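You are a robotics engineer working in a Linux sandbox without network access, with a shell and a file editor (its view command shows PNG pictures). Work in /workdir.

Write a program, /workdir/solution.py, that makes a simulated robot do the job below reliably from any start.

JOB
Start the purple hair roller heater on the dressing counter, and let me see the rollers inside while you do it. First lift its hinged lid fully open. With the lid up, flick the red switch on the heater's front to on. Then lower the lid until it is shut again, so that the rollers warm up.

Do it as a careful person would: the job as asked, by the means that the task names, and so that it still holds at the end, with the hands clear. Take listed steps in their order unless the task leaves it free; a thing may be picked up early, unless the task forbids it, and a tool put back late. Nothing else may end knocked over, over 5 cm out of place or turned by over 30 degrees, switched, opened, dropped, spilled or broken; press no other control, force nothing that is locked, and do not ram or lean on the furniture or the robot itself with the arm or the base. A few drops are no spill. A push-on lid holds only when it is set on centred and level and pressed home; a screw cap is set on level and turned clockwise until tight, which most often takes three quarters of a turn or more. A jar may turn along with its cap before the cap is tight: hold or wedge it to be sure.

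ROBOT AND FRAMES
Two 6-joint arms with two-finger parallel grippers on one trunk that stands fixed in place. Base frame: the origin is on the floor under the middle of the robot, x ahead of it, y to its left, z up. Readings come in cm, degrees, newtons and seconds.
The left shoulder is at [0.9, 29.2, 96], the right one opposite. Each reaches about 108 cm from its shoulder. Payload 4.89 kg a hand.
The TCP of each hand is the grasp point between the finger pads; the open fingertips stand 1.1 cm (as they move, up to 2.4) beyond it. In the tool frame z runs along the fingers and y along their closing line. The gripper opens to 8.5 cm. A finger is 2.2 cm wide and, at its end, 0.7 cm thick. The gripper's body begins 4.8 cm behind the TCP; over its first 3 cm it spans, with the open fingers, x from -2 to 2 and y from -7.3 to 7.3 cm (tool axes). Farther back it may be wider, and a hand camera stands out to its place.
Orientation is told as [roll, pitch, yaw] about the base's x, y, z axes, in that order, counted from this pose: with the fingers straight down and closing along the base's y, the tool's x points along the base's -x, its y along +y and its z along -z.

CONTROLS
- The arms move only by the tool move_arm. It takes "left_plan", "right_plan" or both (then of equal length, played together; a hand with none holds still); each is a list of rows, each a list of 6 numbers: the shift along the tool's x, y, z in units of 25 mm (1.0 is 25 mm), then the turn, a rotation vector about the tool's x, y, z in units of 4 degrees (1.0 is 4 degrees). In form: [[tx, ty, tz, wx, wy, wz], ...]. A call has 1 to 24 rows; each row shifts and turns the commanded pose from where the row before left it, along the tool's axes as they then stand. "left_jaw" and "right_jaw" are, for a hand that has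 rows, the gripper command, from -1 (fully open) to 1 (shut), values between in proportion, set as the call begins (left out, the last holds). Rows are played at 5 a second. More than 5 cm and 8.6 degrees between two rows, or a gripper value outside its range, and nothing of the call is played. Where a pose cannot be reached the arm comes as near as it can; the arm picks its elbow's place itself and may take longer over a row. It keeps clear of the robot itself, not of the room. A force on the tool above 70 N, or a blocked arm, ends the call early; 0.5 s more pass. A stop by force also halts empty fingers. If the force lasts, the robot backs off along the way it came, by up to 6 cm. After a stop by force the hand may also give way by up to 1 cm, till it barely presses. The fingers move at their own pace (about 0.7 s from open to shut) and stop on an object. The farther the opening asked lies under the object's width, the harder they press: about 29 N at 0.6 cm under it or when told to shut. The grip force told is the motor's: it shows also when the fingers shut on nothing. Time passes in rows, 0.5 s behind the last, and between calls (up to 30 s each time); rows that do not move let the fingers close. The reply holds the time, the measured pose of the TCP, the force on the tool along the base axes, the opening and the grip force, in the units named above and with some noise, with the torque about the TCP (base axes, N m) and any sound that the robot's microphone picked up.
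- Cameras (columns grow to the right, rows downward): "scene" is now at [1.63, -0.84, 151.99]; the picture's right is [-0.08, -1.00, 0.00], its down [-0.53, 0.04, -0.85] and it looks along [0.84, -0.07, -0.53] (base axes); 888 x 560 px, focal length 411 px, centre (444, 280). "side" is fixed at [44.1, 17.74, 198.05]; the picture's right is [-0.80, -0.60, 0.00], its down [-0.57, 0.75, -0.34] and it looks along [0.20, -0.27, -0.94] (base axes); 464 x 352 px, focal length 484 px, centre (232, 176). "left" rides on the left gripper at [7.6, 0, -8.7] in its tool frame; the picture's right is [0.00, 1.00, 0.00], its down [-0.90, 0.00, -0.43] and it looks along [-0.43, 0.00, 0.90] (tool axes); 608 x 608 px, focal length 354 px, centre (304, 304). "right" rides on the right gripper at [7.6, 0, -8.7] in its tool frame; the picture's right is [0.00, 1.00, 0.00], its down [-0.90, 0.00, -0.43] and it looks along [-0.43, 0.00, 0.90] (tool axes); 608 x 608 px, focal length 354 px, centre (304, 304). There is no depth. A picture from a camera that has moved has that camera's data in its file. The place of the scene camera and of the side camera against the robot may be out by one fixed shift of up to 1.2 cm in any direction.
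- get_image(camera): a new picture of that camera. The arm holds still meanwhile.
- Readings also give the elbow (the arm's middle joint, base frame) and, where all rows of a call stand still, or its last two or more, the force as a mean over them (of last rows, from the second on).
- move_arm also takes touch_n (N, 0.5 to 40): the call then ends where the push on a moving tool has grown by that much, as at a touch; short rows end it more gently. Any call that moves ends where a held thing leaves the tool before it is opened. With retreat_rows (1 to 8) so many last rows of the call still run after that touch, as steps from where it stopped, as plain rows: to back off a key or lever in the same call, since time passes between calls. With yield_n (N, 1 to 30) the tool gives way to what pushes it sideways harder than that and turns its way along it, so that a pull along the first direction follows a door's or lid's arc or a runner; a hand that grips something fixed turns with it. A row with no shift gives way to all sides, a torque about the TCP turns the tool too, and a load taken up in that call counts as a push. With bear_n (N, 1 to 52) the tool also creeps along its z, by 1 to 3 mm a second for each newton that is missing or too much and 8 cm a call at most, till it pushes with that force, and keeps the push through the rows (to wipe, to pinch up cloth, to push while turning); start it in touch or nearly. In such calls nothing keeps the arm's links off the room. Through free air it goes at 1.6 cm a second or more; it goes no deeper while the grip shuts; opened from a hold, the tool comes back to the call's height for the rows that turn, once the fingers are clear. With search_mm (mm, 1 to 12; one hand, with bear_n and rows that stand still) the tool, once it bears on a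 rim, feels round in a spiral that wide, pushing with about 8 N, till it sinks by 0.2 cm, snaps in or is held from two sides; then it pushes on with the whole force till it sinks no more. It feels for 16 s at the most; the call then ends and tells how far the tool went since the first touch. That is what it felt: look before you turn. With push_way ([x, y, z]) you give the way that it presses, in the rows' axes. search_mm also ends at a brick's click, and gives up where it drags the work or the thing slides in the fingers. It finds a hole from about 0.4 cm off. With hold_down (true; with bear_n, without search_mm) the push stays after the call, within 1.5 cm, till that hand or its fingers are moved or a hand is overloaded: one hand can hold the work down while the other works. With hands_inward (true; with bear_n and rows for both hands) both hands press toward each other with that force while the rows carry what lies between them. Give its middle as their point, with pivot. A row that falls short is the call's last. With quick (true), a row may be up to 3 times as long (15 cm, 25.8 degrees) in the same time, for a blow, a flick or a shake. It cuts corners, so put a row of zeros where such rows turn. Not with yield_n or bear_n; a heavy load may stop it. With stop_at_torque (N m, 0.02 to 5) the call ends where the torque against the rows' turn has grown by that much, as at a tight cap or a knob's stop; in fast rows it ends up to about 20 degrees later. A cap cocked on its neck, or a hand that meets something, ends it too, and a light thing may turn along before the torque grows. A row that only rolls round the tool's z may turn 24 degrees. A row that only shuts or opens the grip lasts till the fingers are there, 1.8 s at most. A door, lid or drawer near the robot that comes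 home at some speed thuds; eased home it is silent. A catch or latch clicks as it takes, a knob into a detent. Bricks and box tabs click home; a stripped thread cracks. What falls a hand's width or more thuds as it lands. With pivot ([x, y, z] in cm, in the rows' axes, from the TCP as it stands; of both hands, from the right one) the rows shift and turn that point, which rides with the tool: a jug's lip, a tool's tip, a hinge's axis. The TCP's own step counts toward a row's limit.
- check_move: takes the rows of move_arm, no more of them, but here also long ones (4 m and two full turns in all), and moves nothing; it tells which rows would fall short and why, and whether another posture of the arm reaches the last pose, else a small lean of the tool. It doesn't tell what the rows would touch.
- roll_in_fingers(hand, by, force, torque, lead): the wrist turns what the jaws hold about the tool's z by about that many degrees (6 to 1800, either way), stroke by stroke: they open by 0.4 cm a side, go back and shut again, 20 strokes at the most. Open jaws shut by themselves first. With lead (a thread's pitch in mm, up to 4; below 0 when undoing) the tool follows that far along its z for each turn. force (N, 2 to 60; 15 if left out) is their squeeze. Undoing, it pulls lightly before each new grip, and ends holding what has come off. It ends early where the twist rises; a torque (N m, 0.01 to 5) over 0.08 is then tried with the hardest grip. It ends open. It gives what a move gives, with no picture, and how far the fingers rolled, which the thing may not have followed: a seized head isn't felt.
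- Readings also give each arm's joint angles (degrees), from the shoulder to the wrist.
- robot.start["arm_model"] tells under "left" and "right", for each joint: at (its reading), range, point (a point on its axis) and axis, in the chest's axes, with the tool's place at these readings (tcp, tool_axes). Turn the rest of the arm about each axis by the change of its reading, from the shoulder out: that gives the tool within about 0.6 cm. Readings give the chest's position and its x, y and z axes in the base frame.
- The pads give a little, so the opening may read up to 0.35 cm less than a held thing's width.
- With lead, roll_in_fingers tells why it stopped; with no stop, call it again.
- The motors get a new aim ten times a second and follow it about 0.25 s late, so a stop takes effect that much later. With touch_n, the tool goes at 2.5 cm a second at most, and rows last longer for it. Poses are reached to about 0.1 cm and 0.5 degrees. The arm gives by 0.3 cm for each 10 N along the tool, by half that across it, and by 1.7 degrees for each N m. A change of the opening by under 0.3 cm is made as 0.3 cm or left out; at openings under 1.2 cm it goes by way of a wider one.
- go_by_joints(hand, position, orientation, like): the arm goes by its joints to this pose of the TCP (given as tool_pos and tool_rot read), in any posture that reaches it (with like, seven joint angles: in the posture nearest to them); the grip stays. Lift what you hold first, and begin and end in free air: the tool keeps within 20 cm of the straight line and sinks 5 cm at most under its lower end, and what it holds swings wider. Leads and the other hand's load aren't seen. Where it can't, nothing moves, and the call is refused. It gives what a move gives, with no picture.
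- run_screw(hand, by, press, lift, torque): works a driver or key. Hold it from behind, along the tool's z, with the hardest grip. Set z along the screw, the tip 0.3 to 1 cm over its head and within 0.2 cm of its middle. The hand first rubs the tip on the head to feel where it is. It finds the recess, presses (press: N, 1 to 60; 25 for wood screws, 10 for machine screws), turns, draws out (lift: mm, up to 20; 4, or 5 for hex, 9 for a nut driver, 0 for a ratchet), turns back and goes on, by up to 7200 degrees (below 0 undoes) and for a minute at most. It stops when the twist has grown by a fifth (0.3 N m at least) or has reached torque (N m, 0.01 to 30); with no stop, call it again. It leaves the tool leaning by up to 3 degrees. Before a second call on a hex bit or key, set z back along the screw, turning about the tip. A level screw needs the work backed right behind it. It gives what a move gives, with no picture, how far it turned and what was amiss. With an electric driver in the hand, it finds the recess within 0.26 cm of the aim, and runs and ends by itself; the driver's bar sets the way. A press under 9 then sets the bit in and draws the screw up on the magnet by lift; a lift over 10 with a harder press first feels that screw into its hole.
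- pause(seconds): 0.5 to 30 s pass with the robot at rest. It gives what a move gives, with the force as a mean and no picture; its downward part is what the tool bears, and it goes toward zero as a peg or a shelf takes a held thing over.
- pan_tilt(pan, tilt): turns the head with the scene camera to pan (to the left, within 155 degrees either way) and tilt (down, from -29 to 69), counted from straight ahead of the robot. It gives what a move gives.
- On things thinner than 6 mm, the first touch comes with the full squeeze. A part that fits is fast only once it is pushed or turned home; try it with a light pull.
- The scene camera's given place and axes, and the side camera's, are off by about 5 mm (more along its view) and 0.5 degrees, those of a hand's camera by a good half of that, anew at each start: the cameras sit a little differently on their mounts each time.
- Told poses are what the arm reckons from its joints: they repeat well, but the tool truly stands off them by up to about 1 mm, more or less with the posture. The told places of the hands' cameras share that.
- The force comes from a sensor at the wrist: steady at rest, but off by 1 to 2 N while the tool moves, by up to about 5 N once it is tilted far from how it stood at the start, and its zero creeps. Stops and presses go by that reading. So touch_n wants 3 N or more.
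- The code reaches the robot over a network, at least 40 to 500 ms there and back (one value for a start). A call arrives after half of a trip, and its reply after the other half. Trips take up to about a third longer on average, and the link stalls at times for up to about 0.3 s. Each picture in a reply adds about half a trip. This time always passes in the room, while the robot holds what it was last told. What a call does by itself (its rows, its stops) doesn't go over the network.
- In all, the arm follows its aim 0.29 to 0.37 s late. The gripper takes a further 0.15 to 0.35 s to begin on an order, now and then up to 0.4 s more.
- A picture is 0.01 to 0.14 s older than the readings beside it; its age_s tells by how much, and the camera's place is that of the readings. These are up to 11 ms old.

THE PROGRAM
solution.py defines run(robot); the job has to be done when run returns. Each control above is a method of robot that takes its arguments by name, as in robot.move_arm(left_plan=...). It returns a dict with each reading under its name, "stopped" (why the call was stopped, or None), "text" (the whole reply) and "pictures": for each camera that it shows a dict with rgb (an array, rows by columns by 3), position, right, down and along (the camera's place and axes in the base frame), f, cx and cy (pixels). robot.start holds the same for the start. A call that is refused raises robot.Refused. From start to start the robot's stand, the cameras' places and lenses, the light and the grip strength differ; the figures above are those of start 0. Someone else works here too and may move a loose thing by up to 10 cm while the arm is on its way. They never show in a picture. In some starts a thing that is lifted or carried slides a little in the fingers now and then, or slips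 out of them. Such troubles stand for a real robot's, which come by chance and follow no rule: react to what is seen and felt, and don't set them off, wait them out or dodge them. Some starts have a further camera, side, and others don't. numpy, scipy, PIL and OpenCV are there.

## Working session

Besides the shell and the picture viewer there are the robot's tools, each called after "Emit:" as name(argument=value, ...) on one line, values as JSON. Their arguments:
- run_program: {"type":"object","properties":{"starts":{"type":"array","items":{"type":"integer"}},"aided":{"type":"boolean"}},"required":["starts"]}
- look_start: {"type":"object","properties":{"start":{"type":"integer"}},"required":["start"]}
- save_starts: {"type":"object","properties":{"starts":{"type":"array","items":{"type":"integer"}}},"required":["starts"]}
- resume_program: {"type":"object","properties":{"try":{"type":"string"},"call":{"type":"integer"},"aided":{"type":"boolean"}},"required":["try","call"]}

Start 0 reads:
time: 0.0
left_tool_pos: [35.36, 16.06, 135.67]
left_tool_rot: [0.0, 0.0, 0.4]
left_contact_force: [0.0, 0.0, 0.0]
left_ft_torque: [0.0, 0.0, 0.0]
left_grip_width: 8.51
left_grip_force: 0.1
left_joint angles: [21.4, -7.9, 0.0, 64.1, 56.3, 90.0, 21.8]
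left_elbow: [0.3, 43.49, 138.1]
right_tool_pos: [35.86, -14.77, 133.12]
right_tool_rot: [0.0, 0.0, 0.0]
right_contact_force: [0.0, 0.0, 0.0]
right_ft_torque: [0.0, 0.0, 0.0]
right_grip_width: 8.51
right_grip_force: 0.0
right_joint angles: [23.0, -8.2, 0.0, 68.8, 60.6, 90.0, 23.0]
right_elbow: [0.18, -43.7, 138.07]
chest position: [-0.02, 0.02, 96.0]
chest axes: [[1.0, -0.0002, 0.0], [0.0002, 1.0, 0.0], [0.0, 0.0, 1.0]]
head pan, tilt: [-4.7, 32.2]
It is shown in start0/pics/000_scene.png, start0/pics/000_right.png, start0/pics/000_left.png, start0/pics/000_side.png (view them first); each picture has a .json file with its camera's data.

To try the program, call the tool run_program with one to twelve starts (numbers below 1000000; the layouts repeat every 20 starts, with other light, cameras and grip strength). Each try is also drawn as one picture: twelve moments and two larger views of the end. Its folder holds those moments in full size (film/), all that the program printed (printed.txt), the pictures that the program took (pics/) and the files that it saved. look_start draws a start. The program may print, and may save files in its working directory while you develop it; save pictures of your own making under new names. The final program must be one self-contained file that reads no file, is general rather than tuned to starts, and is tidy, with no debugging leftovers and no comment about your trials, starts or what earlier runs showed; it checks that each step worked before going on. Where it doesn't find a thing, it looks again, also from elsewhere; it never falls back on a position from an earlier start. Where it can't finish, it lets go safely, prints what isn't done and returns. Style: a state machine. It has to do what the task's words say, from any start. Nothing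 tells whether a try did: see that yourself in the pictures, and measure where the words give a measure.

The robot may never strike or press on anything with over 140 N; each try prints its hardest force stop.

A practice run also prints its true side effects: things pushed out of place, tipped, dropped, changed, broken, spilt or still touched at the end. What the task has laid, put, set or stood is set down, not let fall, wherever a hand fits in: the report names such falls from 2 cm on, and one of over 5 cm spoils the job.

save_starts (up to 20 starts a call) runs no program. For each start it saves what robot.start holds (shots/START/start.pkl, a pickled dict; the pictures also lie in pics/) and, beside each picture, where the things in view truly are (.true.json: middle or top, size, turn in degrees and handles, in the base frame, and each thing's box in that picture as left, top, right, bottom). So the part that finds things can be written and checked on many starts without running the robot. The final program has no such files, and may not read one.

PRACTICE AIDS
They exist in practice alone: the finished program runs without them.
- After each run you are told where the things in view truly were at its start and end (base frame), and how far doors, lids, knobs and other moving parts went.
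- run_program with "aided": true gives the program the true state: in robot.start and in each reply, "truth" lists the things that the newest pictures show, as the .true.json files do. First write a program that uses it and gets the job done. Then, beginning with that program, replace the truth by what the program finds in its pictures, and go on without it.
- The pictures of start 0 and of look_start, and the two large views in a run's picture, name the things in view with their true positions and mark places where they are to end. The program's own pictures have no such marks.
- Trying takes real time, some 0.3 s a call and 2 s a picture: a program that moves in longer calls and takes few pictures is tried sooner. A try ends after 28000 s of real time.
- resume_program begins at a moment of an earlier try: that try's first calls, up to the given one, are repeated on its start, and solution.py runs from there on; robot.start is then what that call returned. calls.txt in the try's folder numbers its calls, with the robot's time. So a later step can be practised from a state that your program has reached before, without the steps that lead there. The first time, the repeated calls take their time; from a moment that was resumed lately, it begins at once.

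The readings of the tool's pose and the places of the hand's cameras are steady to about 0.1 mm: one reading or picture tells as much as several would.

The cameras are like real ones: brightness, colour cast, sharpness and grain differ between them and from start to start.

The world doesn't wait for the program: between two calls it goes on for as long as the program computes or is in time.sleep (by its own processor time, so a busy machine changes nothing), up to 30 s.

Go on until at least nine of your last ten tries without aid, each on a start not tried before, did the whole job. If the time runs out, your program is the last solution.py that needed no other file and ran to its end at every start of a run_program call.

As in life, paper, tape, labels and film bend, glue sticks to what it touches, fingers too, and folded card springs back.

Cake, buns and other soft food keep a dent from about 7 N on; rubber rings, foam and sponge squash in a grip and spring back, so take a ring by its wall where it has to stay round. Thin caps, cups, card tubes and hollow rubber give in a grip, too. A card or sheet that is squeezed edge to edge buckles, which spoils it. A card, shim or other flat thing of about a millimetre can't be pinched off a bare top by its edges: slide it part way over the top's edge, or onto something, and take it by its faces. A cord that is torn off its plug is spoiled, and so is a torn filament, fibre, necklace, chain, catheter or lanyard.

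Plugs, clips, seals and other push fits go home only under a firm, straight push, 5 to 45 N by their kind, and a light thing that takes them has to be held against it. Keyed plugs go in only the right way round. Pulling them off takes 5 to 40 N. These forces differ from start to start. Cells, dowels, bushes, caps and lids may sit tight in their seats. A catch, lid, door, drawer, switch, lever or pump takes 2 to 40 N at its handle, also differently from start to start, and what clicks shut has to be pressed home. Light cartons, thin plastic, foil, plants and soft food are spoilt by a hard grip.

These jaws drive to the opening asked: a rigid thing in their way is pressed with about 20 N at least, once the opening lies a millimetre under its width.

```bash
cd /workdir; ls -laR . | head -50; cat start0/pics/*.json; nproc; python3 -V; pip list 2>/dev/null
```

```text
.:
total 16
drwxr-xr-x  4 agent agent 4096 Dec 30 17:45 .
drwxr-xr-x 22 root  root  4096 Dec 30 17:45 ..
drwxr-xr-x  2 agent agent 4096 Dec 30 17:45 pics
drwxr-xr-x  3 agent agent 4096 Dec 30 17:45 start0

./pics:
total 8
drwxr-xr-x 2 agent agent 4096 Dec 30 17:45 .
drwxr-xr-x 4 agent agent 4096 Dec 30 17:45 ..

./start0:
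total 12
drwxr-xr-x 3 agent agent 4096 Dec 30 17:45 .
drwxr-xr-x 4 agent agent 4096 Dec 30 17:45 ..
drwxr-xr-x 2 agent agent 4096 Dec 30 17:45 pics

./start0/pics:
total 1748
drwxr-xr-x 2 agent agent   4096 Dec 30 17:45 .
drwxr-xr-x 3 agent agent   4096 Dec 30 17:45 ..
-rw-r--r-- 1 agent agent    194 Jan  1  1970 000_left.json
-rw-r--r-- 1 agent agent 454662 Jan  1  1970 000_left.png
-rw-r--r-- 1 agent agent    190 Jan  1  1970 000_right.json
-rw-r--r-- 1 agent agent 471318 Jan  1  1970 000_right.png
-rw-r--r-- 1 agent agent    196 Jan  1  1970 000_scene.json
-rw-r--r-- 1 agent agent 577425 Jan  1  1970 000_scene.png
-rw-r--r-- 1 agent agent    196 Jan  1  1970 000_side.json
-rw-r--r-- 1 agent agent 250616 Jan  1  1970 000_side.png
{"position": [27.83, 16.06, 144.26], "right": [-0.0068, 1.0, -0.0008], "down": [0.9035, 0.0064, 0.4286], "along": [0.4286, 0.0022, -0.9035], "f": 354.0, "cx": 304.0, "cy": 304.0, "age_s": 0.111}{"position": [28.17, -14.77, 141.7], "right": [0.0001, 1.0, -0.0002], "down": [0.904, -0.0, 0.4276], "along": [0.4276, -0.0003, -0.904], "f": 354.0, "cx": 304.0, "cy": 304.0, "age_s": 0.107}{"position": [1.63, -0.84, 151.99], "right": [-0.0816, -0.9967, 0.0], "down": [-0.5307, 0.0435, -0.8464], "along": [0.8436, -0.0691, -0.5325], "f": 411.0, "cx": 444.0, "cy": 280.0, "age_s": 0.128}{"position": [44.1, 17.74, 198.05], "right": [-0.7965, -0.6047, 0.0], "down": [-0.5692, 0.7497, -0.3376], "along": [0.2041, -0.2689, -0.9413], "f": 483.6, "cx": 232.0, "cy": 176.0, "age_s": 0.102}2
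Python 3.13.15
```

View /workdir/start0/pics/000_scene.png

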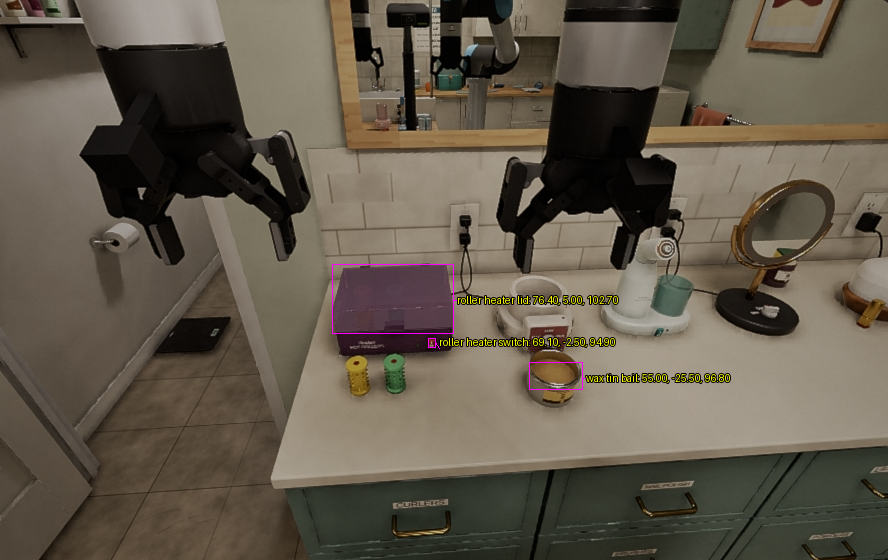

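View /workdir/start0/pics/000_right.png

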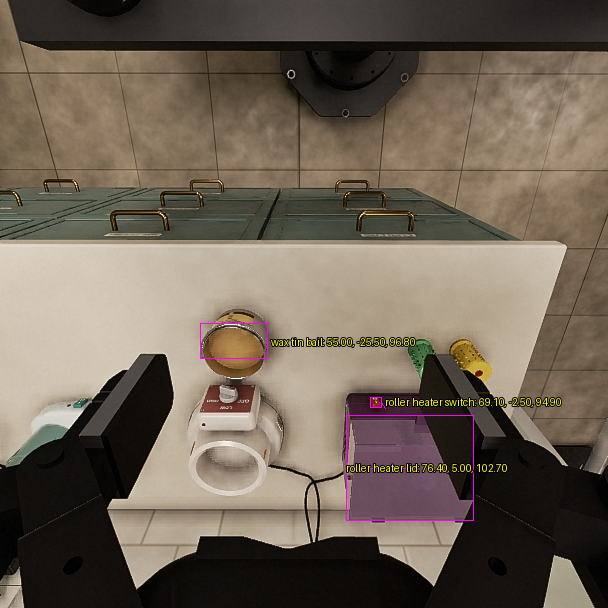

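View /workdir/start0/pics/000_left.png

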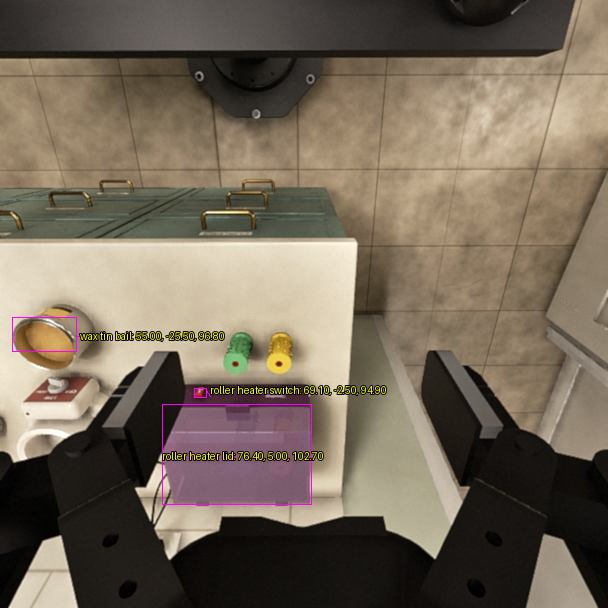

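View /workdir/start0/pics/000_side.png

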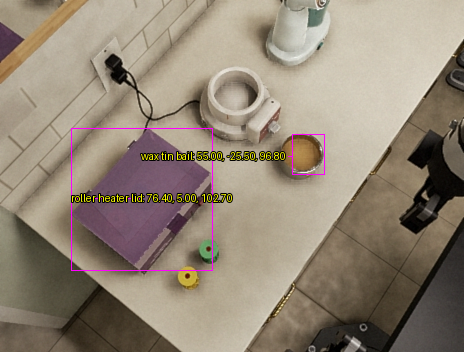

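Emit:
save_starts(starts=[0,1,2,3,4,5,6,7,8,9,10,11,12,13,14,15,16,17,18,19])

```text
shots/0: start.pkl, pics/000_scene.true.json, pics/000_right.true.json, pics/000_left.true.json, pics/000_side.true.json
shots/1: start.pkl, pics/000_scene.true.json, pics/000_right.true.json, pics/000_left.true.json, pics/000_side.true.json
shots/2: start.pkl, pics/000_scene.true.json, pics/000_right.true.json, pics/000_left.true.json, pics/000_side.true.json
shots/3: start.pkl, pics/000_scene.true.json, pics/000_right.true.json, pics/000_left.true.json, pics/000_side.true.json
shots/4: start.pkl, pics/000_scene.true.json, pics/000_right.true.json, pics/000_left.true.json, pics/000_side.true.json
shots/5: start.pkl, pics/000_scene.true.json, pics/000_right.true.json, pics/000_left.true.json, pics/000_side.true.json
shots/6: start.pkl, pics/000_scene.true.json, pics/000_right.true.json, pics/000_left.true.json, pics/000_side.true.json
shots/7: start.pkl, pics/000_scene.true.json, pics/000_right.true.json, pics/000_left.true.json, pics/000_side.true.json
shots/8: start.pkl, pics/000_scene.true.json, pics/000_right.true.json, pics/000_left.true.json, pics/000_side.true.json
shots/9: start.pkl, pics/000_scene.true.json, pics/000_right.true.json, pics/000_left.true.json, pics/000_side.true.json
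shots/10: start.pkl, pics/000_scene.true.json, pics/000_right.true.json, pics/000_left.true.json, pics/000_side.true.json
shots/11: start.pkl, pics/000_scene.true.json, pics/000_right.true.json, pics/000_left.true.json, pics/000_side.true.json
shots/12: start.pkl, pics/000_scene.true.json, pics/000_right.true.json, pics/000_left.true.json, pics/000_side.true.json
shots/13: start.pkl, pics/000_scene.true.json, pics/000_right.true.json, pics/000_left.true.json, pics/000_side.true.json
shots/14: start.pkl, pics/000_scene.true.json, pics/000_right.true.json, pics/000_left.true.json, pics/000_side.true.json
shots/15: start.pkl, pics/000_scene.true.json, pics/000_right.true.json, pics/000_left.true.json, pics/000_side.true.json
shots/16: start.pkl, pics/000_scene.true.json, pics/000_right.true.json, pics/000_left.true.json, pics/000_side.true.json
shots/17: start.pkl, pics/000_scene.true.json, pics/000_right.true.json, pics/000_left.true.json, pics/000_side.true.json
shots/18: start.pkl, pics/000_scene.true.json, pics/000_right.true.json, pics/000_left.true.json, pics/000_side.true.json
shots/19: start.pkl, pics/000_scene.true.json, pics/000_right.true.json, pics/000_left.true.json, pics/000_side.true.json
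```

```bash
cd /workdir; ls shots/0 shots/0/pics; cat shots/0/pics/*.true.json; python3 -c "
import pickle
d=pickle.load(open('shots/0/start.pkl','rb'))
for k,v in d.items():
    if k=='pictures':
        for c,p in v.items(): print(c,{a:(b if a!='rgb' else b.shape) for a,b in p.items()})
    else: print(k,':',v)
"; python3 -c "import cv2,scipy,numpy,PIL;print(cv2.__version__,scipy.__version__,numpy.__version__)"; python3 -c "import matplotlib"
```

```text
shots/0:
pics
start.pkl

shots/0/pics:
000_left.json
000_left.png
000_left.true.json
000_right.json
000_right.png
000_right.true.json
000_scene.json
000_scene.png
000_scene.true.json
000_side.json
000_side.png
000_side.true.json
{"time_s": 0.0, "things": [{"name": "roller heater lid", "centre": [76.4, 5.0, 102.7], "handles": [[68.3, 5.0, 99.5]], "moves": "turns", "axis": [0.0, 1.0, 0.0], "pivot": [86.6, 5.0, 103.8], "now": -0.0, "shut_open": [0.0, 100.0], "box": [162, 404, 311, 504]}, {"name": "roller heater switch", "centre": [69.1, -2.5, 94.9], "handles": [[68.6, -2.5, 95.5], [68.9, -2.5, 94.1]], "moves": "turns", "axis": [0.0, 1.0, 0.0], "pivot": [69.5, -2.5, 95.0], "now": -12.0, "shut_open": [-12.0, 12.0], "box": [194, 388, 206, 397]}, {"name": "wax tin bail", "centre": [55.0, -25.5, 96.8], "handles": [[53.2, -25.9, 96.8]], "moves": "turns", "axis": [0.17, -0.98, 0.0], "pivot": [58.0, -25.0, 96.8], "now": 90.0, "shut_open": [90.0, 0.0], "box": [12, 317, 76, 351]}]}{"time_s": 0.0, "things": [{"name": "roller heater lid", "centre": [76.4, 5.0, 102.7], "handles": [[68.3, 5.0, 99.5]], "moves": "turns", "axis": [0.0, 1.0, 0.0], "pivot": [86.6, 5.0, 103.8], "now": -0.0, "shut_open": [0.0, 100.0], "box": [346, 415, 473, 520]}, {"name": "roller heater switch", "centre": [69.1, -2.5, 94.9], "handles": [[68.6, -2.5, 95.5],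 [68.9, -2.5, 94.1]], "moves": "turns", "axis": [0.0, 1.0, 0.0], "pivot": [69.5, -2.5, 95.0], "now": -12.0, "shut_open": [-12.0, 12.0], "box": [370, 397, 381, 407]}, {"name": "wax tin bail", "centre": [55.0, -25.5, 96.8], "handles": [[53.2, -25.9, 96.8]], "moves": "turns", "axis": [0.17, -0.98, 0.0], "pivot": [58.0, -25.0, 96.8], "now": 90.0, "shut_open": [90.0, 0.0], "box": [200, 323, 267, 358]}]}{"time_s": 0.0, "things": [{"name": "roller heater lid", "centre": [76.4, 5.0, 102.7], "handles": [[68.3, 5.0, 99.5]], "moves": "turns", "axis": [0.0, 1.0, 0.0], "pivot": [86.6, 5.0, 103.8], "now": -0.0, "shut_open": [0.0, 100.0], "box": [332, 264, 453, 333]}, {"name": "roller heater switch", "centre": [69.1, -2.5, 94.9], "handles": [[68.6, -2.5, 95.5], [68.9, -2.5, 94.1]], "moves": "turns", "axis": [0.0, 1.0, 0.0], "pivot": [69.5, -2.5, 95.0], "now": -12.0, "shut_open": [-12.0, 12.0], "box": [428, 338, 435, 347]}, {"name": "wax tin bail", "centre": [55.0, -25.5, 96.8], "handles": [[53.2, -25.9, 96.8]], "moves": "turns", "axis": [0.17, -0.98, 0.0], "pivot": [58.0, -25.0, 96.8], "now": 90.0, "shut_open": [90.0, 0.0], "box": [529, 362, 582, 389]}]}{"time_s": 0.0, "things": [{"name": "roller heater lid", "centre": [76.4, 5.0, 102.7], "handles": [[68.3, 5.0, 99.5]], "moves": "turns", "axis": [0.0, 1.0, 0.0], "pivot": [86.6, 5.0, 103.8], "now": -0.0, "shut_open": [0.0, 100.0], "box": [71, 128, 212, 270]}, {"name": "roller heater switch", "centre": [69.1, -2.5, 94.9], "handles": [[68.6, -2.5, 95.5], [68.9, -2.5, 94.1]], "moves": "turns", "axis": [0.0, 1.0, 0.0], "pivot": [69.5, -2.5, 95.0], "now": -12.0, "shut_open": [-12.0, 12.0]}, {"name": "wax tin bail", "centre": [55.0, -25.5, 96.8], "handles": [[53.2, -25.9, 96.8]], "moves": "turns", "axis": [0.17, -0.98, 0.0], "pivot": [58.0, -25.0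, 96.8], "now": 90.0, "shut_open": [90.0, 0.0], "box": [292, 134, 324, 174]}]}stopped : None
text : time: 0.0
left_tool_pos: [35.36, 16.06, 135.67]
left_tool_rot: [0.0, 0.0, 0.4]
left_contact_force: [0.0, 0.0, 0.0]
left_ft_torque: [0.0, 0.0, 0.0]
left_grip_width: 8.51
left_grip_force: 0.1
left_joint angles: [21.4, -7.9, 0.0, 64.1, 56.3, 90.0, 21.8]
left_elbow: [0.3, 43.49, 138.1]
right_tool_pos: [35.86, -14.77, 133.12]
right_tool_rot: [0.0, 0.0, 0.0]
right_contact_force: [0.0, 0.0, 0.0]
right_ft_torque: [0.0, 0.0, 0.0]
right_grip_width: 8.51
right_grip_force: 0.0
right_joint angles: [23.0, -8.2, 0.0, 68.8, 60.6, 90.0, 23.0]
right_elbow: [0.18, -43.7, 138.07]
chest position: [-0.02, 0.02, 96.0]
chest axes: [[1.0, -0.0002, 0.0], [0.0002, 1.0, 0.0], [0.0, 0.0, 1.0]]
head pan, tilt: [-4.7, 32.2]
time : 0.0
left_tool_pos : [35.36, 16.06, 135.67]
left_tool_rot : [0.0, 0.0, 0.4]
left_contact_force : [0.0, 0.0, 0.0]
left_ft_torque : [0.0, 0.0, 0.0]
left_grip_width : 8.51
left_grip_force : 0.1
left_joint angles : [21.4, -7.9, 0.0, 64.1, 56.3, 90.0, 21.8]
left_elbow : [0.3, 43.49, 138.1]
right_tool_pos : [35.86, -14.77, 133.12]
right_tool_rot : [0.0, 0.0, 0.0]
right_contact_force : [0.0, 0.0, 0.0]
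right_ft_torque : [0.0, 0.0, 0.0]
right_grip_width : 8.51
right_grip_force : 0.0
right_joint angles : [23.0, -8.2, 0.0, 68.8, 60.6, 90.0, 23.0]
right_elbow : [0.18, -43.7, 138.07]
chest position : [-0.02, 0.02, 96.0]
chest axes : [[1.0, -0.0002, 0.0], [0.0002, 1.0, 0.0], [0.0, 0.0, 1.0]]
head pan, tilt : [-4.7, 32.2]
scene {'position': array([  1.63,  -0.84, 151.99]), 'right': array([-0.0816, -0.9967,  0.    ]), 'down': array([-0.5307,  0.0435, -0.8464]), 'along': array([ 0.8436, -0.0691, -0.5325]), 'f': 411.0, 'cx': 444.0, 'cy': 280.0, 'age_s': 0.128, 'rgb': (560, 888, 3)}
right {'position': array([ 28.17, -14.77, 141.7 ]), 'right': array([ 1.e-04,  1.e+00, -2.e-04]), 'down': array([ 0.904 , -0.    ,  0.4276]), 'along': array([ 4.276e-01, -3.000e-04, -9.040e-01]), 'f': 354.0, 'cx': 304.0, 'cy': 304.0, 'age_s': 0.107, 'rgb': (608, 608, 3)}
left {'position': array([ 27.83,  16.06, 144.26]), 'right': array([-6.8e-03,  1.0e+00, -8.0e-04]), 'down': array([0.9035, 0.0064, 0.4286]), 'along': array([ 0.4286,  0.0022, -0.9035]), 'f': 354.0, 'cx': 304.0, 'cy': 304.0, 'age_s': 0.111, 'rgb': (608, 608, 3)}
side {'position': array([ 44.1 ,  17.74, 198.05]), 'right': array([-0.7965, -0.6047,  0.    ]), 'down': array([-0.5692,  0.7497, -0.3376]), 'along': array([ 0.2041, -0.2689, -0.9413]), 'f': 483.6, 'cx': 232.0, 'cy': 176.0, 'age_s': 0.102, 'rgb': (352, 464, 3)}
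arm_model : {'left': {'at': [21.44, -7.88, 0.0, 64.14, 56.33, 89.98, 21.82], 'range': [[-170.0, 170.0], [-95.0, 112.0], [0.0, 0.0], [2.0, 164.0], [-66.0, 273.0], [-170.0, 170.0], [-175.0, 175.0]], 'point': [[6.0, 42.0, 0.0], [0.96, 29.15, 0.0], [0.96, 29.15, 0.0], [0.32, 43.48, 42.1], [30.67, 31.56, 63.87], [26.03, 19.74, 63.87], [35.34, 16.08, 53.88]], 'axis': [[0.0, 0.0, -1.0], [0.3655, 0.9308, 0.0], [0.0, 0.0, 0.0], [0.3655, 0.9308, 0.0], [-0.3655, -0.9308, 0.0], [0.9308, -0.3655, 0.0011], [-0.0009, 0.0008, 1.0]], 'slides': [False, False, False, False, False, False, False], 'tcp': [35.35, 16.07, 39.67], 'tool_axes': [[-1.0, -0.0067, -0.0008], [-0.0067, 1.0, -0.0008], [0.0009, -0.0008, -1.0]]}, 'right': {'at': [22.99, -8.16, 0.0, 68.78, 60.61, 90.0, 22.99], 'range': [[-170.0, 170.0], [-95.0, 112.0], [0.0, 0.0], [2.0, 164.0], [-66.0, 273.0], [-170.0, 170.0], [-175.0, 175.0]], 'point': [[6.0, -42.0, 0.0], [0.61, -29.3, 0.0], [0.61, -29.3, 0.0], [0.18, -43.71, 42.07], [31.62, -30.37, 61.3], [26.66, -18.68, 61.3], [35.87, -14.78, 51.3]], 'axis': [[0.0, 0.0, 1.0], [-0.3905, 0.9206, 0.0], [0.0, 0.0, 0.0], [-0.3905, 0.9206, 0.0], [0.3905, -0.9206, 0.0], [-0.9206, -0.3905, 0.0002], [-0.0002, -0.0001, -1.0]], 'slides': [False, False, False, False, False, False, False], 'tcp': [35.86, -14.78, 37.09], 'tool_axes': [[-1.0, 0.0001, 0.0002], [0.0001, 1.0, -0.0001], [-0.0002, -0.0001, -1.0]]}}
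4.12.0 1.16.1 2.3.5Traceback (most recent call last):
  File "<string>", line 1, in <module>
    import matplotlib
ModuleNotFoundError: No module named 'matplotlib'
```

```bash
cd /workdir; python3 -c "
import pickle,json,glob
for s in range(20):
    d=pickle.load(open(f'shots/{s}/start.pkl','rb'))
    print(s,d['left_tool_pos'],d['right_tool_pos'],list(d['pictures']), [ (p['rgb'].shape,p['f']) for p in d['pictures'].values()])
    t=json.load(open(f'shots/{s}/pics/000_scene.true.json'))
    print('   ',json.dumps(t)[:900])
"
```

```text
0 [35.36, 16.06, 135.67] [35.86, -14.77, 133.12] ['scene', 'right', 'left', 'side'] [((560, 888, 3), 411.0), ((608, 608, 3), 354.0), ((608, 608, 3), 354.0), ((352, 464, 3), 483.6)]
    {"time_s": 0.0, "things": [{"name": "roller heater lid", "centre": [76.4, 5.0, 102.7], "handles": [[68.3, 5.0, 99.5]], "moves": "turns", "axis": [0.0, 1.0, 0.0], "pivot": [86.6, 5.0, 103.8], "now": -0.0, "shut_open": [0.0, 100.0], "box": [332, 264, 453, 333]}, {"name": "roller heater switch", "centre": [69.1, -2.5, 94.9], "handles": [[68.6, -2.5, 95.5], [68.9, -2.5, 94.1]], "moves": "turns", "axis": [0.0, 1.0, 0.0], "pivot": [69.5, -2.5, 95.0], "now": -12.0, "shut_open": [-12.0, 12.0], "box": [428, 338, 435, 347]}, {"name": "wax tin bail", "centre": [55.0, -25.5, 96.8], "handles": [[53.2, -25.9, 96.8]], "moves": "turns", "axis": [0.17, -0.98, 0.0], "pivot": [58.0, -25.0, 96.8], "now": 90.0, "shut_open": [90.0, 0.0], "box": [529, 362, 582, 389]}]}
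1 [35.34, 16.08, 133.13] [36.8, -12.43, 133.04] ['scene', 'right', 'left', 'side'] [((560, 888, 3), 384.3), ((608, 608, 3), 354.0), ((608, 608, 3), 354.0), ((352, 464, 3), 343.7)]
    {"time_s": 0.0, "things": [{"name": "roller heater lid", "centre": [81.4, 10.0, 102.7], "handles": [[73.3, 10.0, 99.5]], "moves": "turns", "axis": [0.0, 1.0, 0.0], "pivot": [91.6, 10.0, 103.8], "now": -0.0, "shut_open": [0.0, 100.0], "box": [500, 220, 617, 295]}, {"name": "roller heater switch", "centre": [74.1, 2.5, 94.9], "handles": [[73.6, 2.5, 95.5], [73.9, 2.5, 94.1]], "moves": "turns", "axis": [0.0, 1.0, 0.0], "pivot": [74.5, 2.5, 95.0], "now": -12.0, "shut_open": [-12.0, 12.0], "box": [576, 299, 584, 309]}, {"name": "wax tin bail", "centre": [60.0, -20.5, 96.8], "handles": [[58.2, -20.9, 96.8]], "moves": "turns", "axis": [0.17, -0.98, 0.0], "pivot": [63.0, -20.0, 96.8], "now": 90.0, "shut_open": [90.0, 0.0], "box": [669, 358, 731, 387]}]}
2 [34.04, 18.69, 133.08] [34.73, -17.39, 133.18] ['scene', 'right', 'left', 'side'] [((560, 888, 3), 425.0), ((608, 608, 3), 354.0), ((608, 608, 3), 354.0), ((352, 464, 3), 483.6)]
    {"time_s": 0.0, "things": [{"name": "roller heater lid", "centre": [81.4, 5.0, 102.7], "handles": [[73.3, 5.0, 99.5]], "moves": "turns", "axis": [0.0, 1.0, 0.0], "pivot": [91.6, 5.0, 103.8], "now": -0.0, "shut_open": [0.0, 100.0], "box": [335, 212, 453, 277]}, {"name": "roller heater switch", "centre": [74.1, -2.5, 94.9], "handles": [[73.6, -2.5, 95.5], [73.9, -2.5, 94.1]], "moves": "turns", "axis": [0.0, 1.0, 0.0], "pivot": [74.5, -2.5, 95.0], "now": -12.0, "shut_open": [-12.0, 12.0], "box": [429, 282, 436, 291]}, {"name": "wax tin bail", "centre": [60.0, -25.5, 96.8], "handles": [[58.2, -25.9, 96.8]], "moves": "turns", "axis": [0.17, -0.98, 0.0], "pivot": [63.0, -25.0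, 96.8], "now": 90.0, "shut_open": [90.0, 0.0], "box": [526, 302, 576, 326]}]}
3 [35.87, 14.69, 133.08] [35.76, -15.04, 133.11] ['scene', 'right', 'left', 'side'] [((560, 888, 3), 364.9), ((608, 608, 3), 354.0), ((608, 608, 3), 354.0), ((352, 464, 3), 483.6)]
    {"time_s": 0.0, "things": [{"name": "roller heater lid", "centre": [76.4, 5.0, 102.7], "handles": [[68.3, 5.0, 99.5]], "moves": "turns", "axis": [0.0, 1.0, 0.0], "pivot": [86.6, 5.0, 103.8], "now": -0.0, "shut_open": [0.0, 100.0], "box": [304, 203, 415, 270]}, {"name": "roller heater switch", "centre": [69.1, -2.5, 94.9], "handles": [[68.6, -2.5, 95.5], [68.9, -2.5, 94.1]], "moves": "turns", "axis": [0.0, 1.0, 0.0], "pivot": [69.5, -2.5, 95.0], "now": -12.0, "shut_open": [-12.0, 12.0], "box": [394, 269, 400, 277]}, {"name": "wax tin bail", "centre": [55.0, -25.5, 96.8], "handles": [[53.2, -25.9, 96.8]], "moves": "turns", "axis": [0.17, -0.98, 0.0], "pivot": [58.0, -25.0, 96.8], "now": 90.0, "shut_open": [90.0, 0.0], "box": [482, 280, 526, 302]}]}
4 [35.55, 15.46, 133.11] [36.57, -13.03, 133.09] ['scene', 'right', 'left', 'side'] [((560, 888, 3), 382.7), ((608, 608, 3), 354.0), ((608, 608, 3), 354.0), ((352, 464, 3), 350.8)]
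    {"time_s": 0.0, "things": [{"name": "roller heater lid", "centre": [81.4, 10.0, 102.7], "handles": [[73.3, 10.0, 99.5]], "moves": "turns", "axis": [0.0, 1.0, 0.0], "pivot": [91.6, 10.0, 103.8], "now": -0.0, "shut_open": [0.0, 100.0], "box": [394, 318, 499, 381]}, {"name": "roller heater switch", "centre": [74.1, 2.5, 94.9], "handles": [[73.6, 2.5, 95.5], [73.9, 2.5, 94.1]], "moves": "turns", "axis": [0.0, 1.0, 0.0], "pivot": [74.5, 2.5, 95.0], "now": -12.0, "shut_open": [-12.0, 12.0], "box": [474, 389, 481, 398]}, {"name": "wax tin bail", "centre": [60.0, -20.5, 96.8], "handles": [[58.2, -20.8, 96.8]], "moves": "turns", "axis": [0.17, -0.98, 0.0], "pivot": [63.0, -20.0, 96.8], "now": 90.0, "shut_open": [90.0, 0.0], "box": [565, 430, 618, 453]}]}
5 [35.22, 16.22, 135.3] [35.74, -15.15, 135.13] ['scene', 'right', 'left', 'side'] [((560, 888, 3), 404.7), ((608, 608, 3), 354.0), ((608, 608, 3), 354.0), ((352, 464, 3), 414.4)]
    {"time_s": 0.0, "things": [{"name": "roller heater lid", "centre": [81.4, 5.0, 102.7], "handles": [[73.3, 5.0, 99.5]], "moves": "turns", "axis": [0.0, 1.0, 0.0], "pivot": [91.6, 5.0, 103.8], "now": -0.0, "shut_open": [0.0, 100.0], "box": [361, 305, 472, 366]}, {"name": "roller heater switch", "centre": [74.1, -2.5, 94.9], "handles": [[73.6, -2.5, 95.5], [73.9, -2.5, 94.1]], "moves": "turns", "axis": [0.0, 1.0, 0.0], "pivot": [74.5, -2.5, 95.0], "now": -12.0, "shut_open": [-12.0, 12.0], "box": [447, 373, 454, 382]}]}
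6 [35.37, 15.99, 135.93] [35.55, -15.6, 136.96] ['scene', 'right', 'left', 'side'] [((560, 888, 3), 380.5), ((608, 608, 3), 354.0), ((608, 608, 3), 354.0), ((352, 464, 3), 452.7)]
    {"time_s": 0.0, "things": [{"name": "roller heater lid", "centre": [76.4, 5.0, 102.7], "handles": [[68.3, 5.0, 99.5]], "moves": "turns", "axis": [0.0, 1.0, 0.0], "pivot": [86.6, 5.0, 103.8], "now": -0.0, "shut_open": [0.0, 100.0], "box": [299, 251, 416, 320]}, {"name": "roller heater switch", "centre": [69.1, -2.5, 94.9], "handles": [[68.6, -2.5, 95.5], [68.9, -2.5, 94.1]], "moves": "turns", "axis": [0.0, 1.0, 0.0], "pivot": [69.5, -2.5, 95.0], "now": -12.0, "shut_open": [-12.0, 12.0], "box": [394, 321, 400, 329]}]}
7 [34.31, 18.15, 133.11] [36.98, -11.75, 135.57] ['scene', 'right', 'left', 'side'] [((560, 888, 3), 340.7), ((608, 608, 3), 354.0), ((608, 608, 3), 354.0), ((352, 464, 3), 318.5)]
    {"time_s": 0.0, "things": [{"name": "roller heater lid", "centre": [81.4, 10.0, 102.7], "handles": [[73.3, 10.0, 99.5]], "moves": "turns", "axis": [0.0, 1.0, 0.0], "pivot": [91.6, 10.0, 103.8], "now": -0.0, "shut_open": [0.0, 100.0], "box": [355, 219, 449, 269]}, {"name": "roller heater switch", "centre": [74.1, 2.5, 94.9], "handles": [[73.6, 2.5, 95.5], [73.9, 2.5, 94.1]], "moves": "turns", "axis": [0.0, 1.0, 0.0], "pivot": [74.5, 2.5, 95.0], "now": -12.0, "shut_open": [-12.0, 12.0], "box": [429, 276, 435, 283]}]}
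8 [35.89, 14.78, 136.05] [36.66, -12.62, 137.05] ['scene', 'right', 'left', 'side'] [((560, 888, 3), 427.4), ((608, 608, 3), 354.0), ((608, 608, 3), 354.0), ((352, 464, 3), 379.3)]
    {"time_s": 0.0, "things": [{"name": "roller heater lid", "centre": [81.4, 5.0, 102.7], "handles": [[73.3, 5.0, 99.5]], "moves": "turns", "axis": [0.0, 1.0, 0.0], "pivot": [91.6, 5.0, 103.8], "now": -0.0, "shut_open": [0.0, 100.0], "box": [469, 181, 591, 256]}, {"name": "roller heater switch", "centre": [74.1, -2.5, 94.9], "handles": [[73.6, -2.5, 95.5], [73.9, -2.5, 94.1]], "moves": "turns", "axis": [0.0, 1.0, 0.0], "pivot": [74.5, -2.5, 95.0], "now": -12.0, "shut_open": [-12.0, 12.0], "box": [555, 263, 563, 273]}]}
9 [35.08, 16.69, 133.05] [35.62, -15.49, 133.09] ['scene', 'right', 'left', 'side'] [((560, 888, 3), 377.8), ((608, 608, 3), 354.0), ((608, 608, 3), 354.0), ((352, 464, 3), 447.9)]
    {"time_s": 0.0, "things": [{"name": "roller heater lid", "centre": [76.4, 5.0, 102.7], "handles": [[68.3, 5.0, 99.5]], "moves": "turns", "axis": [0.0, 1.0, 0.0], "pivot": [86.6, 5.0, 103.8], "now": -0.0, "shut_open": [0.0, 100.0], "box": [371, 226, 479, 284]}, {"name": "roller heater switch", "centre": [69.1, -2.5, 94.9], "handles": [[68.6, -2.5, 95.5], [68.9, -2.5, 94.1]], "moves": "turns", "axis": [0.0, 1.0, 0.0], "pivot": [69.5, -2.5, 95.0], "now": -12.0, "shut_open": [-12.0, 12.0], "box": [455, 292, 461, 300]}, {"name": "wax tin bail", "centre": [55.0, -25.5, 96.8], "handles": [[53.2, -25.9, 96.8]], "moves": "turns", "axis": [0.17, -0.98, 0.0], "pivot": [58.0, -25.0, 96.8], "now": 90.0, "shut_open": [90.0, 0.0], "box": [544, 320, 593, 342]}]}
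10 [33.92, 18.74, 133.1] [36.64, -12.82, 136.9] ['scene', 'right', 'left', 'side'] [((560, 888, 3), 443.4), ((608, 608, 3), 354.0), ((608, 608, 3), 354.0), ((352, 464, 3), 341.7)]
    {"time_s": 0.0, "things": [{"name": "roller heater lid", "centre": [81.4, 10.0, 102.7], "handles": [[73.3, 10.0, 99.5]], "moves": "turns", "axis": [0.0, 1.0, 0.0], "pivot": [91.6, 10.0, 103.8], "now": -0.0, "shut_open": [0.0, 100.0], "box": [396, 257, 517, 328]}, {"name": "roller heater switch", "centre": [74.1, 2.5, 94.9], "handles": [[73.6, 2.5, 95.5], [73.9, 2.5, 94.1]], "moves": "turns", "axis": [0.0, 1.0, 0.0], "pivot": [74.5, 2.5, 95.0], "now": -12.0, "shut_open": [-12.0, 12.0], "box": [485, 337, 493, 347]}]}
11 [36.06, 14.36, 135.81] [36.83, -12.33, 133.07] ['scene', 'right', 'left', 'side'] [((560, 888, 3), 397.3), ((608, 608, 3), 354.0), ((608, 608, 3), 354.0), ((352, 464, 3), 436.8)]
    {"time_s": 0.0, "things": [{"name": "roller heater lid", "centre": [81.4, 5.0, 102.7], "handles": [[73.3, 5.0, 99.5]], "moves": "turns", "axis": [0.0, 1.0, 0.0], "pivot": [91.6, 5.0, 103.8], "now": -0.0, "shut_open": [0.0, 100.0], "box": [339, 232, 450, 292]}, {"name": "roller heater switch", "centre": [74.1, -2.5, 94.9], "handles": [[73.6, -2.5, 95.5], [73.9, -2.5, 94.1]], "moves": "turns", "axis": [0.0, 1.0, 0.0], "pivot": [74.5, -2.5, 95.0], "now": -12.0, "shut_open": [-12.0, 12.0], "box": [427, 298, 433, 307]}]}
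12 [34.81, 17.22, 137.07] [35.33, -16.1, 137.82] ['scene', 'right', 'left', 'side'] [((560, 888, 3), 337.6), ((608, 608, 3), 354.0), ((608, 608, 3), 354.0), ((352, 464, 3), 360.8)]
    {"time_s": 0.0, "things": [{"name": "roller heater lid", "centre": [81.4, 5.0, 102.7], "handles": [[73.3, 5.0, 99.5]], "moves": "turns", "axis": [0.0, 1.0, 0.0], "pivot": [91.6, 5.0, 103.8], "now": -0.0, "shut_open": [0.0, 100.0], "box": [346, 326, 442, 381]}, {"name": "roller heater switch", "centre": [74.1, -2.5, 94.9], "handles": [[73.6, -2.5, 95.5], [73.9, -2.5, 94.1]], "moves": "turns", "axis": [0.0, 1.0, 0.0], "pivot": [74.5, -2.5, 95.0], "now": -12.0, "shut_open": [-12.0, 12.0], "box": [422, 385, 428, 393]}]}
13 [34.13, 18.42, 133.1] [34.69, -17.44, 133.1] ['scene', 'right', 'left', 'side'] [((560, 888, 3), 461.5), ((608, 608, 3), 354.0), ((608, 608, 3), 354.0), ((352, 464, 3), 483.6)]
    {"time_s": 0.0, "things": [{"name": "roller heater lid", "centre": [81.4, 5.0, 102.7], "handles": [[73.3, 5.0, 99.5]], "moves": "turns", "axis": [0.0, 1.0, 0.0], "pivot": [91.6, 5.0, 103.8], "now": -0.0, "shut_open": [0.0, 100.0], "box": [463, 270, 594, 351]}, {"name": "roller heater switch", "centre": [74.1, -2.5, 94.9], "handles": [[73.6, -2.5, 95.5], [73.9, -2.5, 94.1]], "moves": "turns", "axis": [0.0, 1.0, 0.0], "pivot": [74.5, -2.5, 95.0], "now": -12.0, "shut_open": [-12.0, 12.0], "box": [558, 358, 567, 369]}, {"name": "wax tin bail", "centre": [60.0, -25.5, 96.8], "handles": [[58.2, -25.9, 96.8]], "moves": "turns", "axis": [0.17, -0.98, 0.0], "pivot": [63.0, -25.0, 96.8], "now": 90.0, "shut_open": [90.0, 0.0], "box": [675, 418, 744, 446]}]}
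14 [34.95, 16.85, 137.62] [37.24, -10.93, 133.05] ['scene', 'right', 'left', 'side'] [((560, 888, 3), 411.3), ((608, 608, 3), 354.0), ((608, 608, 3), 354.0), ((352, 464, 3), 452.7)]
    {"time_s": 0.0, "things": [{"name": "roller heater lid", "centre": [81.4, 5.0, 102.7], "handles": [[73.3, 5.0, 99.5]], "moves": "turns", "axis": [0.0, 1.0, 0.0], "pivot": [91.6, 5.0, 103.8], "now": -0.0, "shut_open": [0.0, 100.0], "box": [466, 222, 581, 294]}, {"name": "roller heater switch", "centre": [74.1, -2.5, 94.9], "handles": [[73.6, -2.5, 95.5], [73.9, -2.5, 94.1]], "moves": "turns", "axis": [0.0, 1.0, 0.0], "pivot": [74.5, -2.5, 95.0], "now": -12.0, "shut_open": [-12.0, 12.0], "box": [548, 300, 556, 310]}]}
15 [34.69, 17.36, 133.11] [37.23, -11.02, 133.05] ['scene', 'right', 'left', 'side'] [((560, 888, 3), 367.6), ((608, 608, 3), 354.0), ((608, 608, 3), 354.0), ((352, 464, 3), 437.1)]
    {"time_s": 0.0, "things": [{"name": "roller heater lid", "centre": [81.4, 5.0, 102.7], "handles": [[73.3, 5.0, 99.5]], "moves": "turns", "axis": [0.0, 1.0, 0.0], "pivot": [91.6, 5.0, 103.8], "now": -0.0, "shut_open": [0.0, 100.0], "box": [477, 266, 583, 334]}, {"name": "roller heater switch", "centre": [74.1, -2.5, 94.9], "handles": [[73.6, -2.5, 95.5], [73.9, -2.5, 94.1]], "moves": "turns", "axis": [0.0, 1.0, 0.0], "pivot": [74.5, -2.5, 95.0], "now": -12.0, "shut_open": [-12.0, 12.0], "box": [552, 339, 560, 348]}]}
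16 [36.32, 13.65, 133.09] [36.19, -14.05, 133.11] ['scene', 'right', 'left', 'side'] [((560, 888, 3), 341.2), ((608, 608, 3), 354.0), ((608, 608, 3), 354.0), ((352, 464, 3), 483.6)]
    {"time_s": 0.0, "things": [{"name": "roller heater lid", "centre": [81.4, 5.0, 102.7], "handles": [[73.3, 5.0, 99.5]], "moves": "turns", "axis": [0.0, 1.0, 0.0], "pivot": [91.6, 5.0, 103.8], "now": -0.0, "shut_open": [0.0, 100.0], "box": [459, 272, 557, 334]}, {"name": "roller heater switch", "centre": [74.1, -2.5, 94.9], "handles": [[73.6, -2.5, 95.5], [73.9, -2.5, 94.1]], "moves": "turns", "axis": [0.0, 1.0, 0.0], "pivot": [74.5, -2.5, 95.0], "now": -12.0, "shut_open": [-12.0, 12.0], "box": [529, 339, 536, 347]}, {"name": "wax tin bail", "centre": [60.0, -25.5, 96.8], "handles": [[58.2, -25.9, 96.8]], "moves": "turns", "axis": [0.17, -0.98, 0.0], "pivot": [63.0, -25.0, 96.8], "now": 90.0, "shut_open": [90.0, 0.0], "box": [616, 385, 667, 407]}]}
17 [36.12, 14.15, 136.65] [36.67, -12.62, 135.89] ['scene', 'right', 'left', 'side'] [((560, 888, 3), 426.2), ((608, 608, 3), 354.0), ((608, 608, 3), 354.0), ((352, 464, 3), 451.9)]
    {"time_s": 0.0, "things": [{"name": "roller heater lid", "centre": [81.4, 5.0, 102.7], "handles": [[73.3, 5.0, 99.5]], "moves": "turns", "axis": [0.0, 1.0, 0.0], "pivot": [91.6, 5.0, 103.8], "now": -0.0, "shut_open": [0.0, 100.0], "box": [337, 281, 456, 346]}, {"name": "roller heater switch", "centre": [74.1, -2.5, 94.9], "handles": [[73.6, -2.5, 95.5], [73.9, -2.5, 94.1]], "moves": "turns", "axis": [0.0, 1.0, 0.0], "pivot": [74.5, -2.5, 95.0], "now": -12.0, "shut_open": [-12.0, 12.0], "box": [431, 352, 437, 362]}]}
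18 [33.98, 18.75, 133.08] [36.65, -12.67, 133.11] ['scene', 'right', 'left', 'side'] [((560, 888, 3), 432.6), ((608, 608, 3), 354.0), ((608, 608, 3), 354.0), ((352, 464, 3), 447.3)]
    {"time_s": 0.0, "things": [{"name": "roller heater lid", "centre": [81.4, 5.0, 102.7], "handles": [[73.3, 5.0, 99.5]], "moves": "turns", "axis": [0.0, 1.0, 0.0], "pivot": [91.6, 5.0, 103.8], "now": -0.0, "shut_open": [0.0, 100.0], "box": [476, 208, 601, 287]}, {"name": "roller heater switch", "centre": [74.1, -2.5, 94.9], "handles": [[73.6, -2.5, 95.5], [73.9, -2.5, 94.1]], "moves": "turns", "axis": [0.0, 1.0, 0.0], "pivot": [74.5, -2.5, 95.0], "now": -12.0, "shut_open": [-12.0, 12.0], "box": [564, 294, 573, 304]}]}
19 [35.09, 16.48, 136.27] [36.88, -12.11, 135.16] ['scene', 'right', 'left', 'side'] [((560, 888, 3), 389.2), ((608, 608, 3), 354.0), ((608, 608, 3), 354.0), ((352, 464, 3), 350.4)]
    {"time_s": 0.0, "things": [{"name": "roller heater lid", "centre": [81.4, 5.0, 102.7], "handles": [[73.3, 5.0, 99.5]], "moves": "turns", "axis": [0.0, 1.0, 0.0], "pivot": [91.6, 5.0, 103.8], "now": -0.0, "shut_open": [0.0, 100.0], "box": [310, 228, 420, 290]}, {"name": "roller heater switch", "centre": [74.1, -2.5, 94.9], "handles": [[73.6, -2.5, 95.5], [73.9, -2.5, 94.1]], "moves": "turns", "axis": [0.0, 1.0, 0.0], "pivot": [74.5, -2.5, 95.0], "now": -12.0, "shut_open": [-12.0, 12.0], "box": [399, 293, 405, 301]}]}
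```

```bash
cd /workdir; mkdir -p work; cat > work/mont.py <<'E'
import pickle,json,numpy as np,cv2
from PIL import Image
ims=[]
for s in range(20):
    d=pickle.load(open(f'shots/{s}/start.pkl','rb'))
    im=d['pictures']['scene']['rgb']
    im=cv2.resize(im,(592,373),interpolation=cv2.INTER_AREA)
    cv2.putText(im,str(s),(5,25),0,0.8,(255,255,0),2)
    ims.append(im)
for k in range(2):
    rows=[np.hstack(ims[k*10+i*3:k*10+i*3+3]) for i in range(3)]
    Image.fromarray(np.vstack(rows)).save(f'work/m{k}.png')
E
python3 work/mont.py
```

```text
(no output)
```

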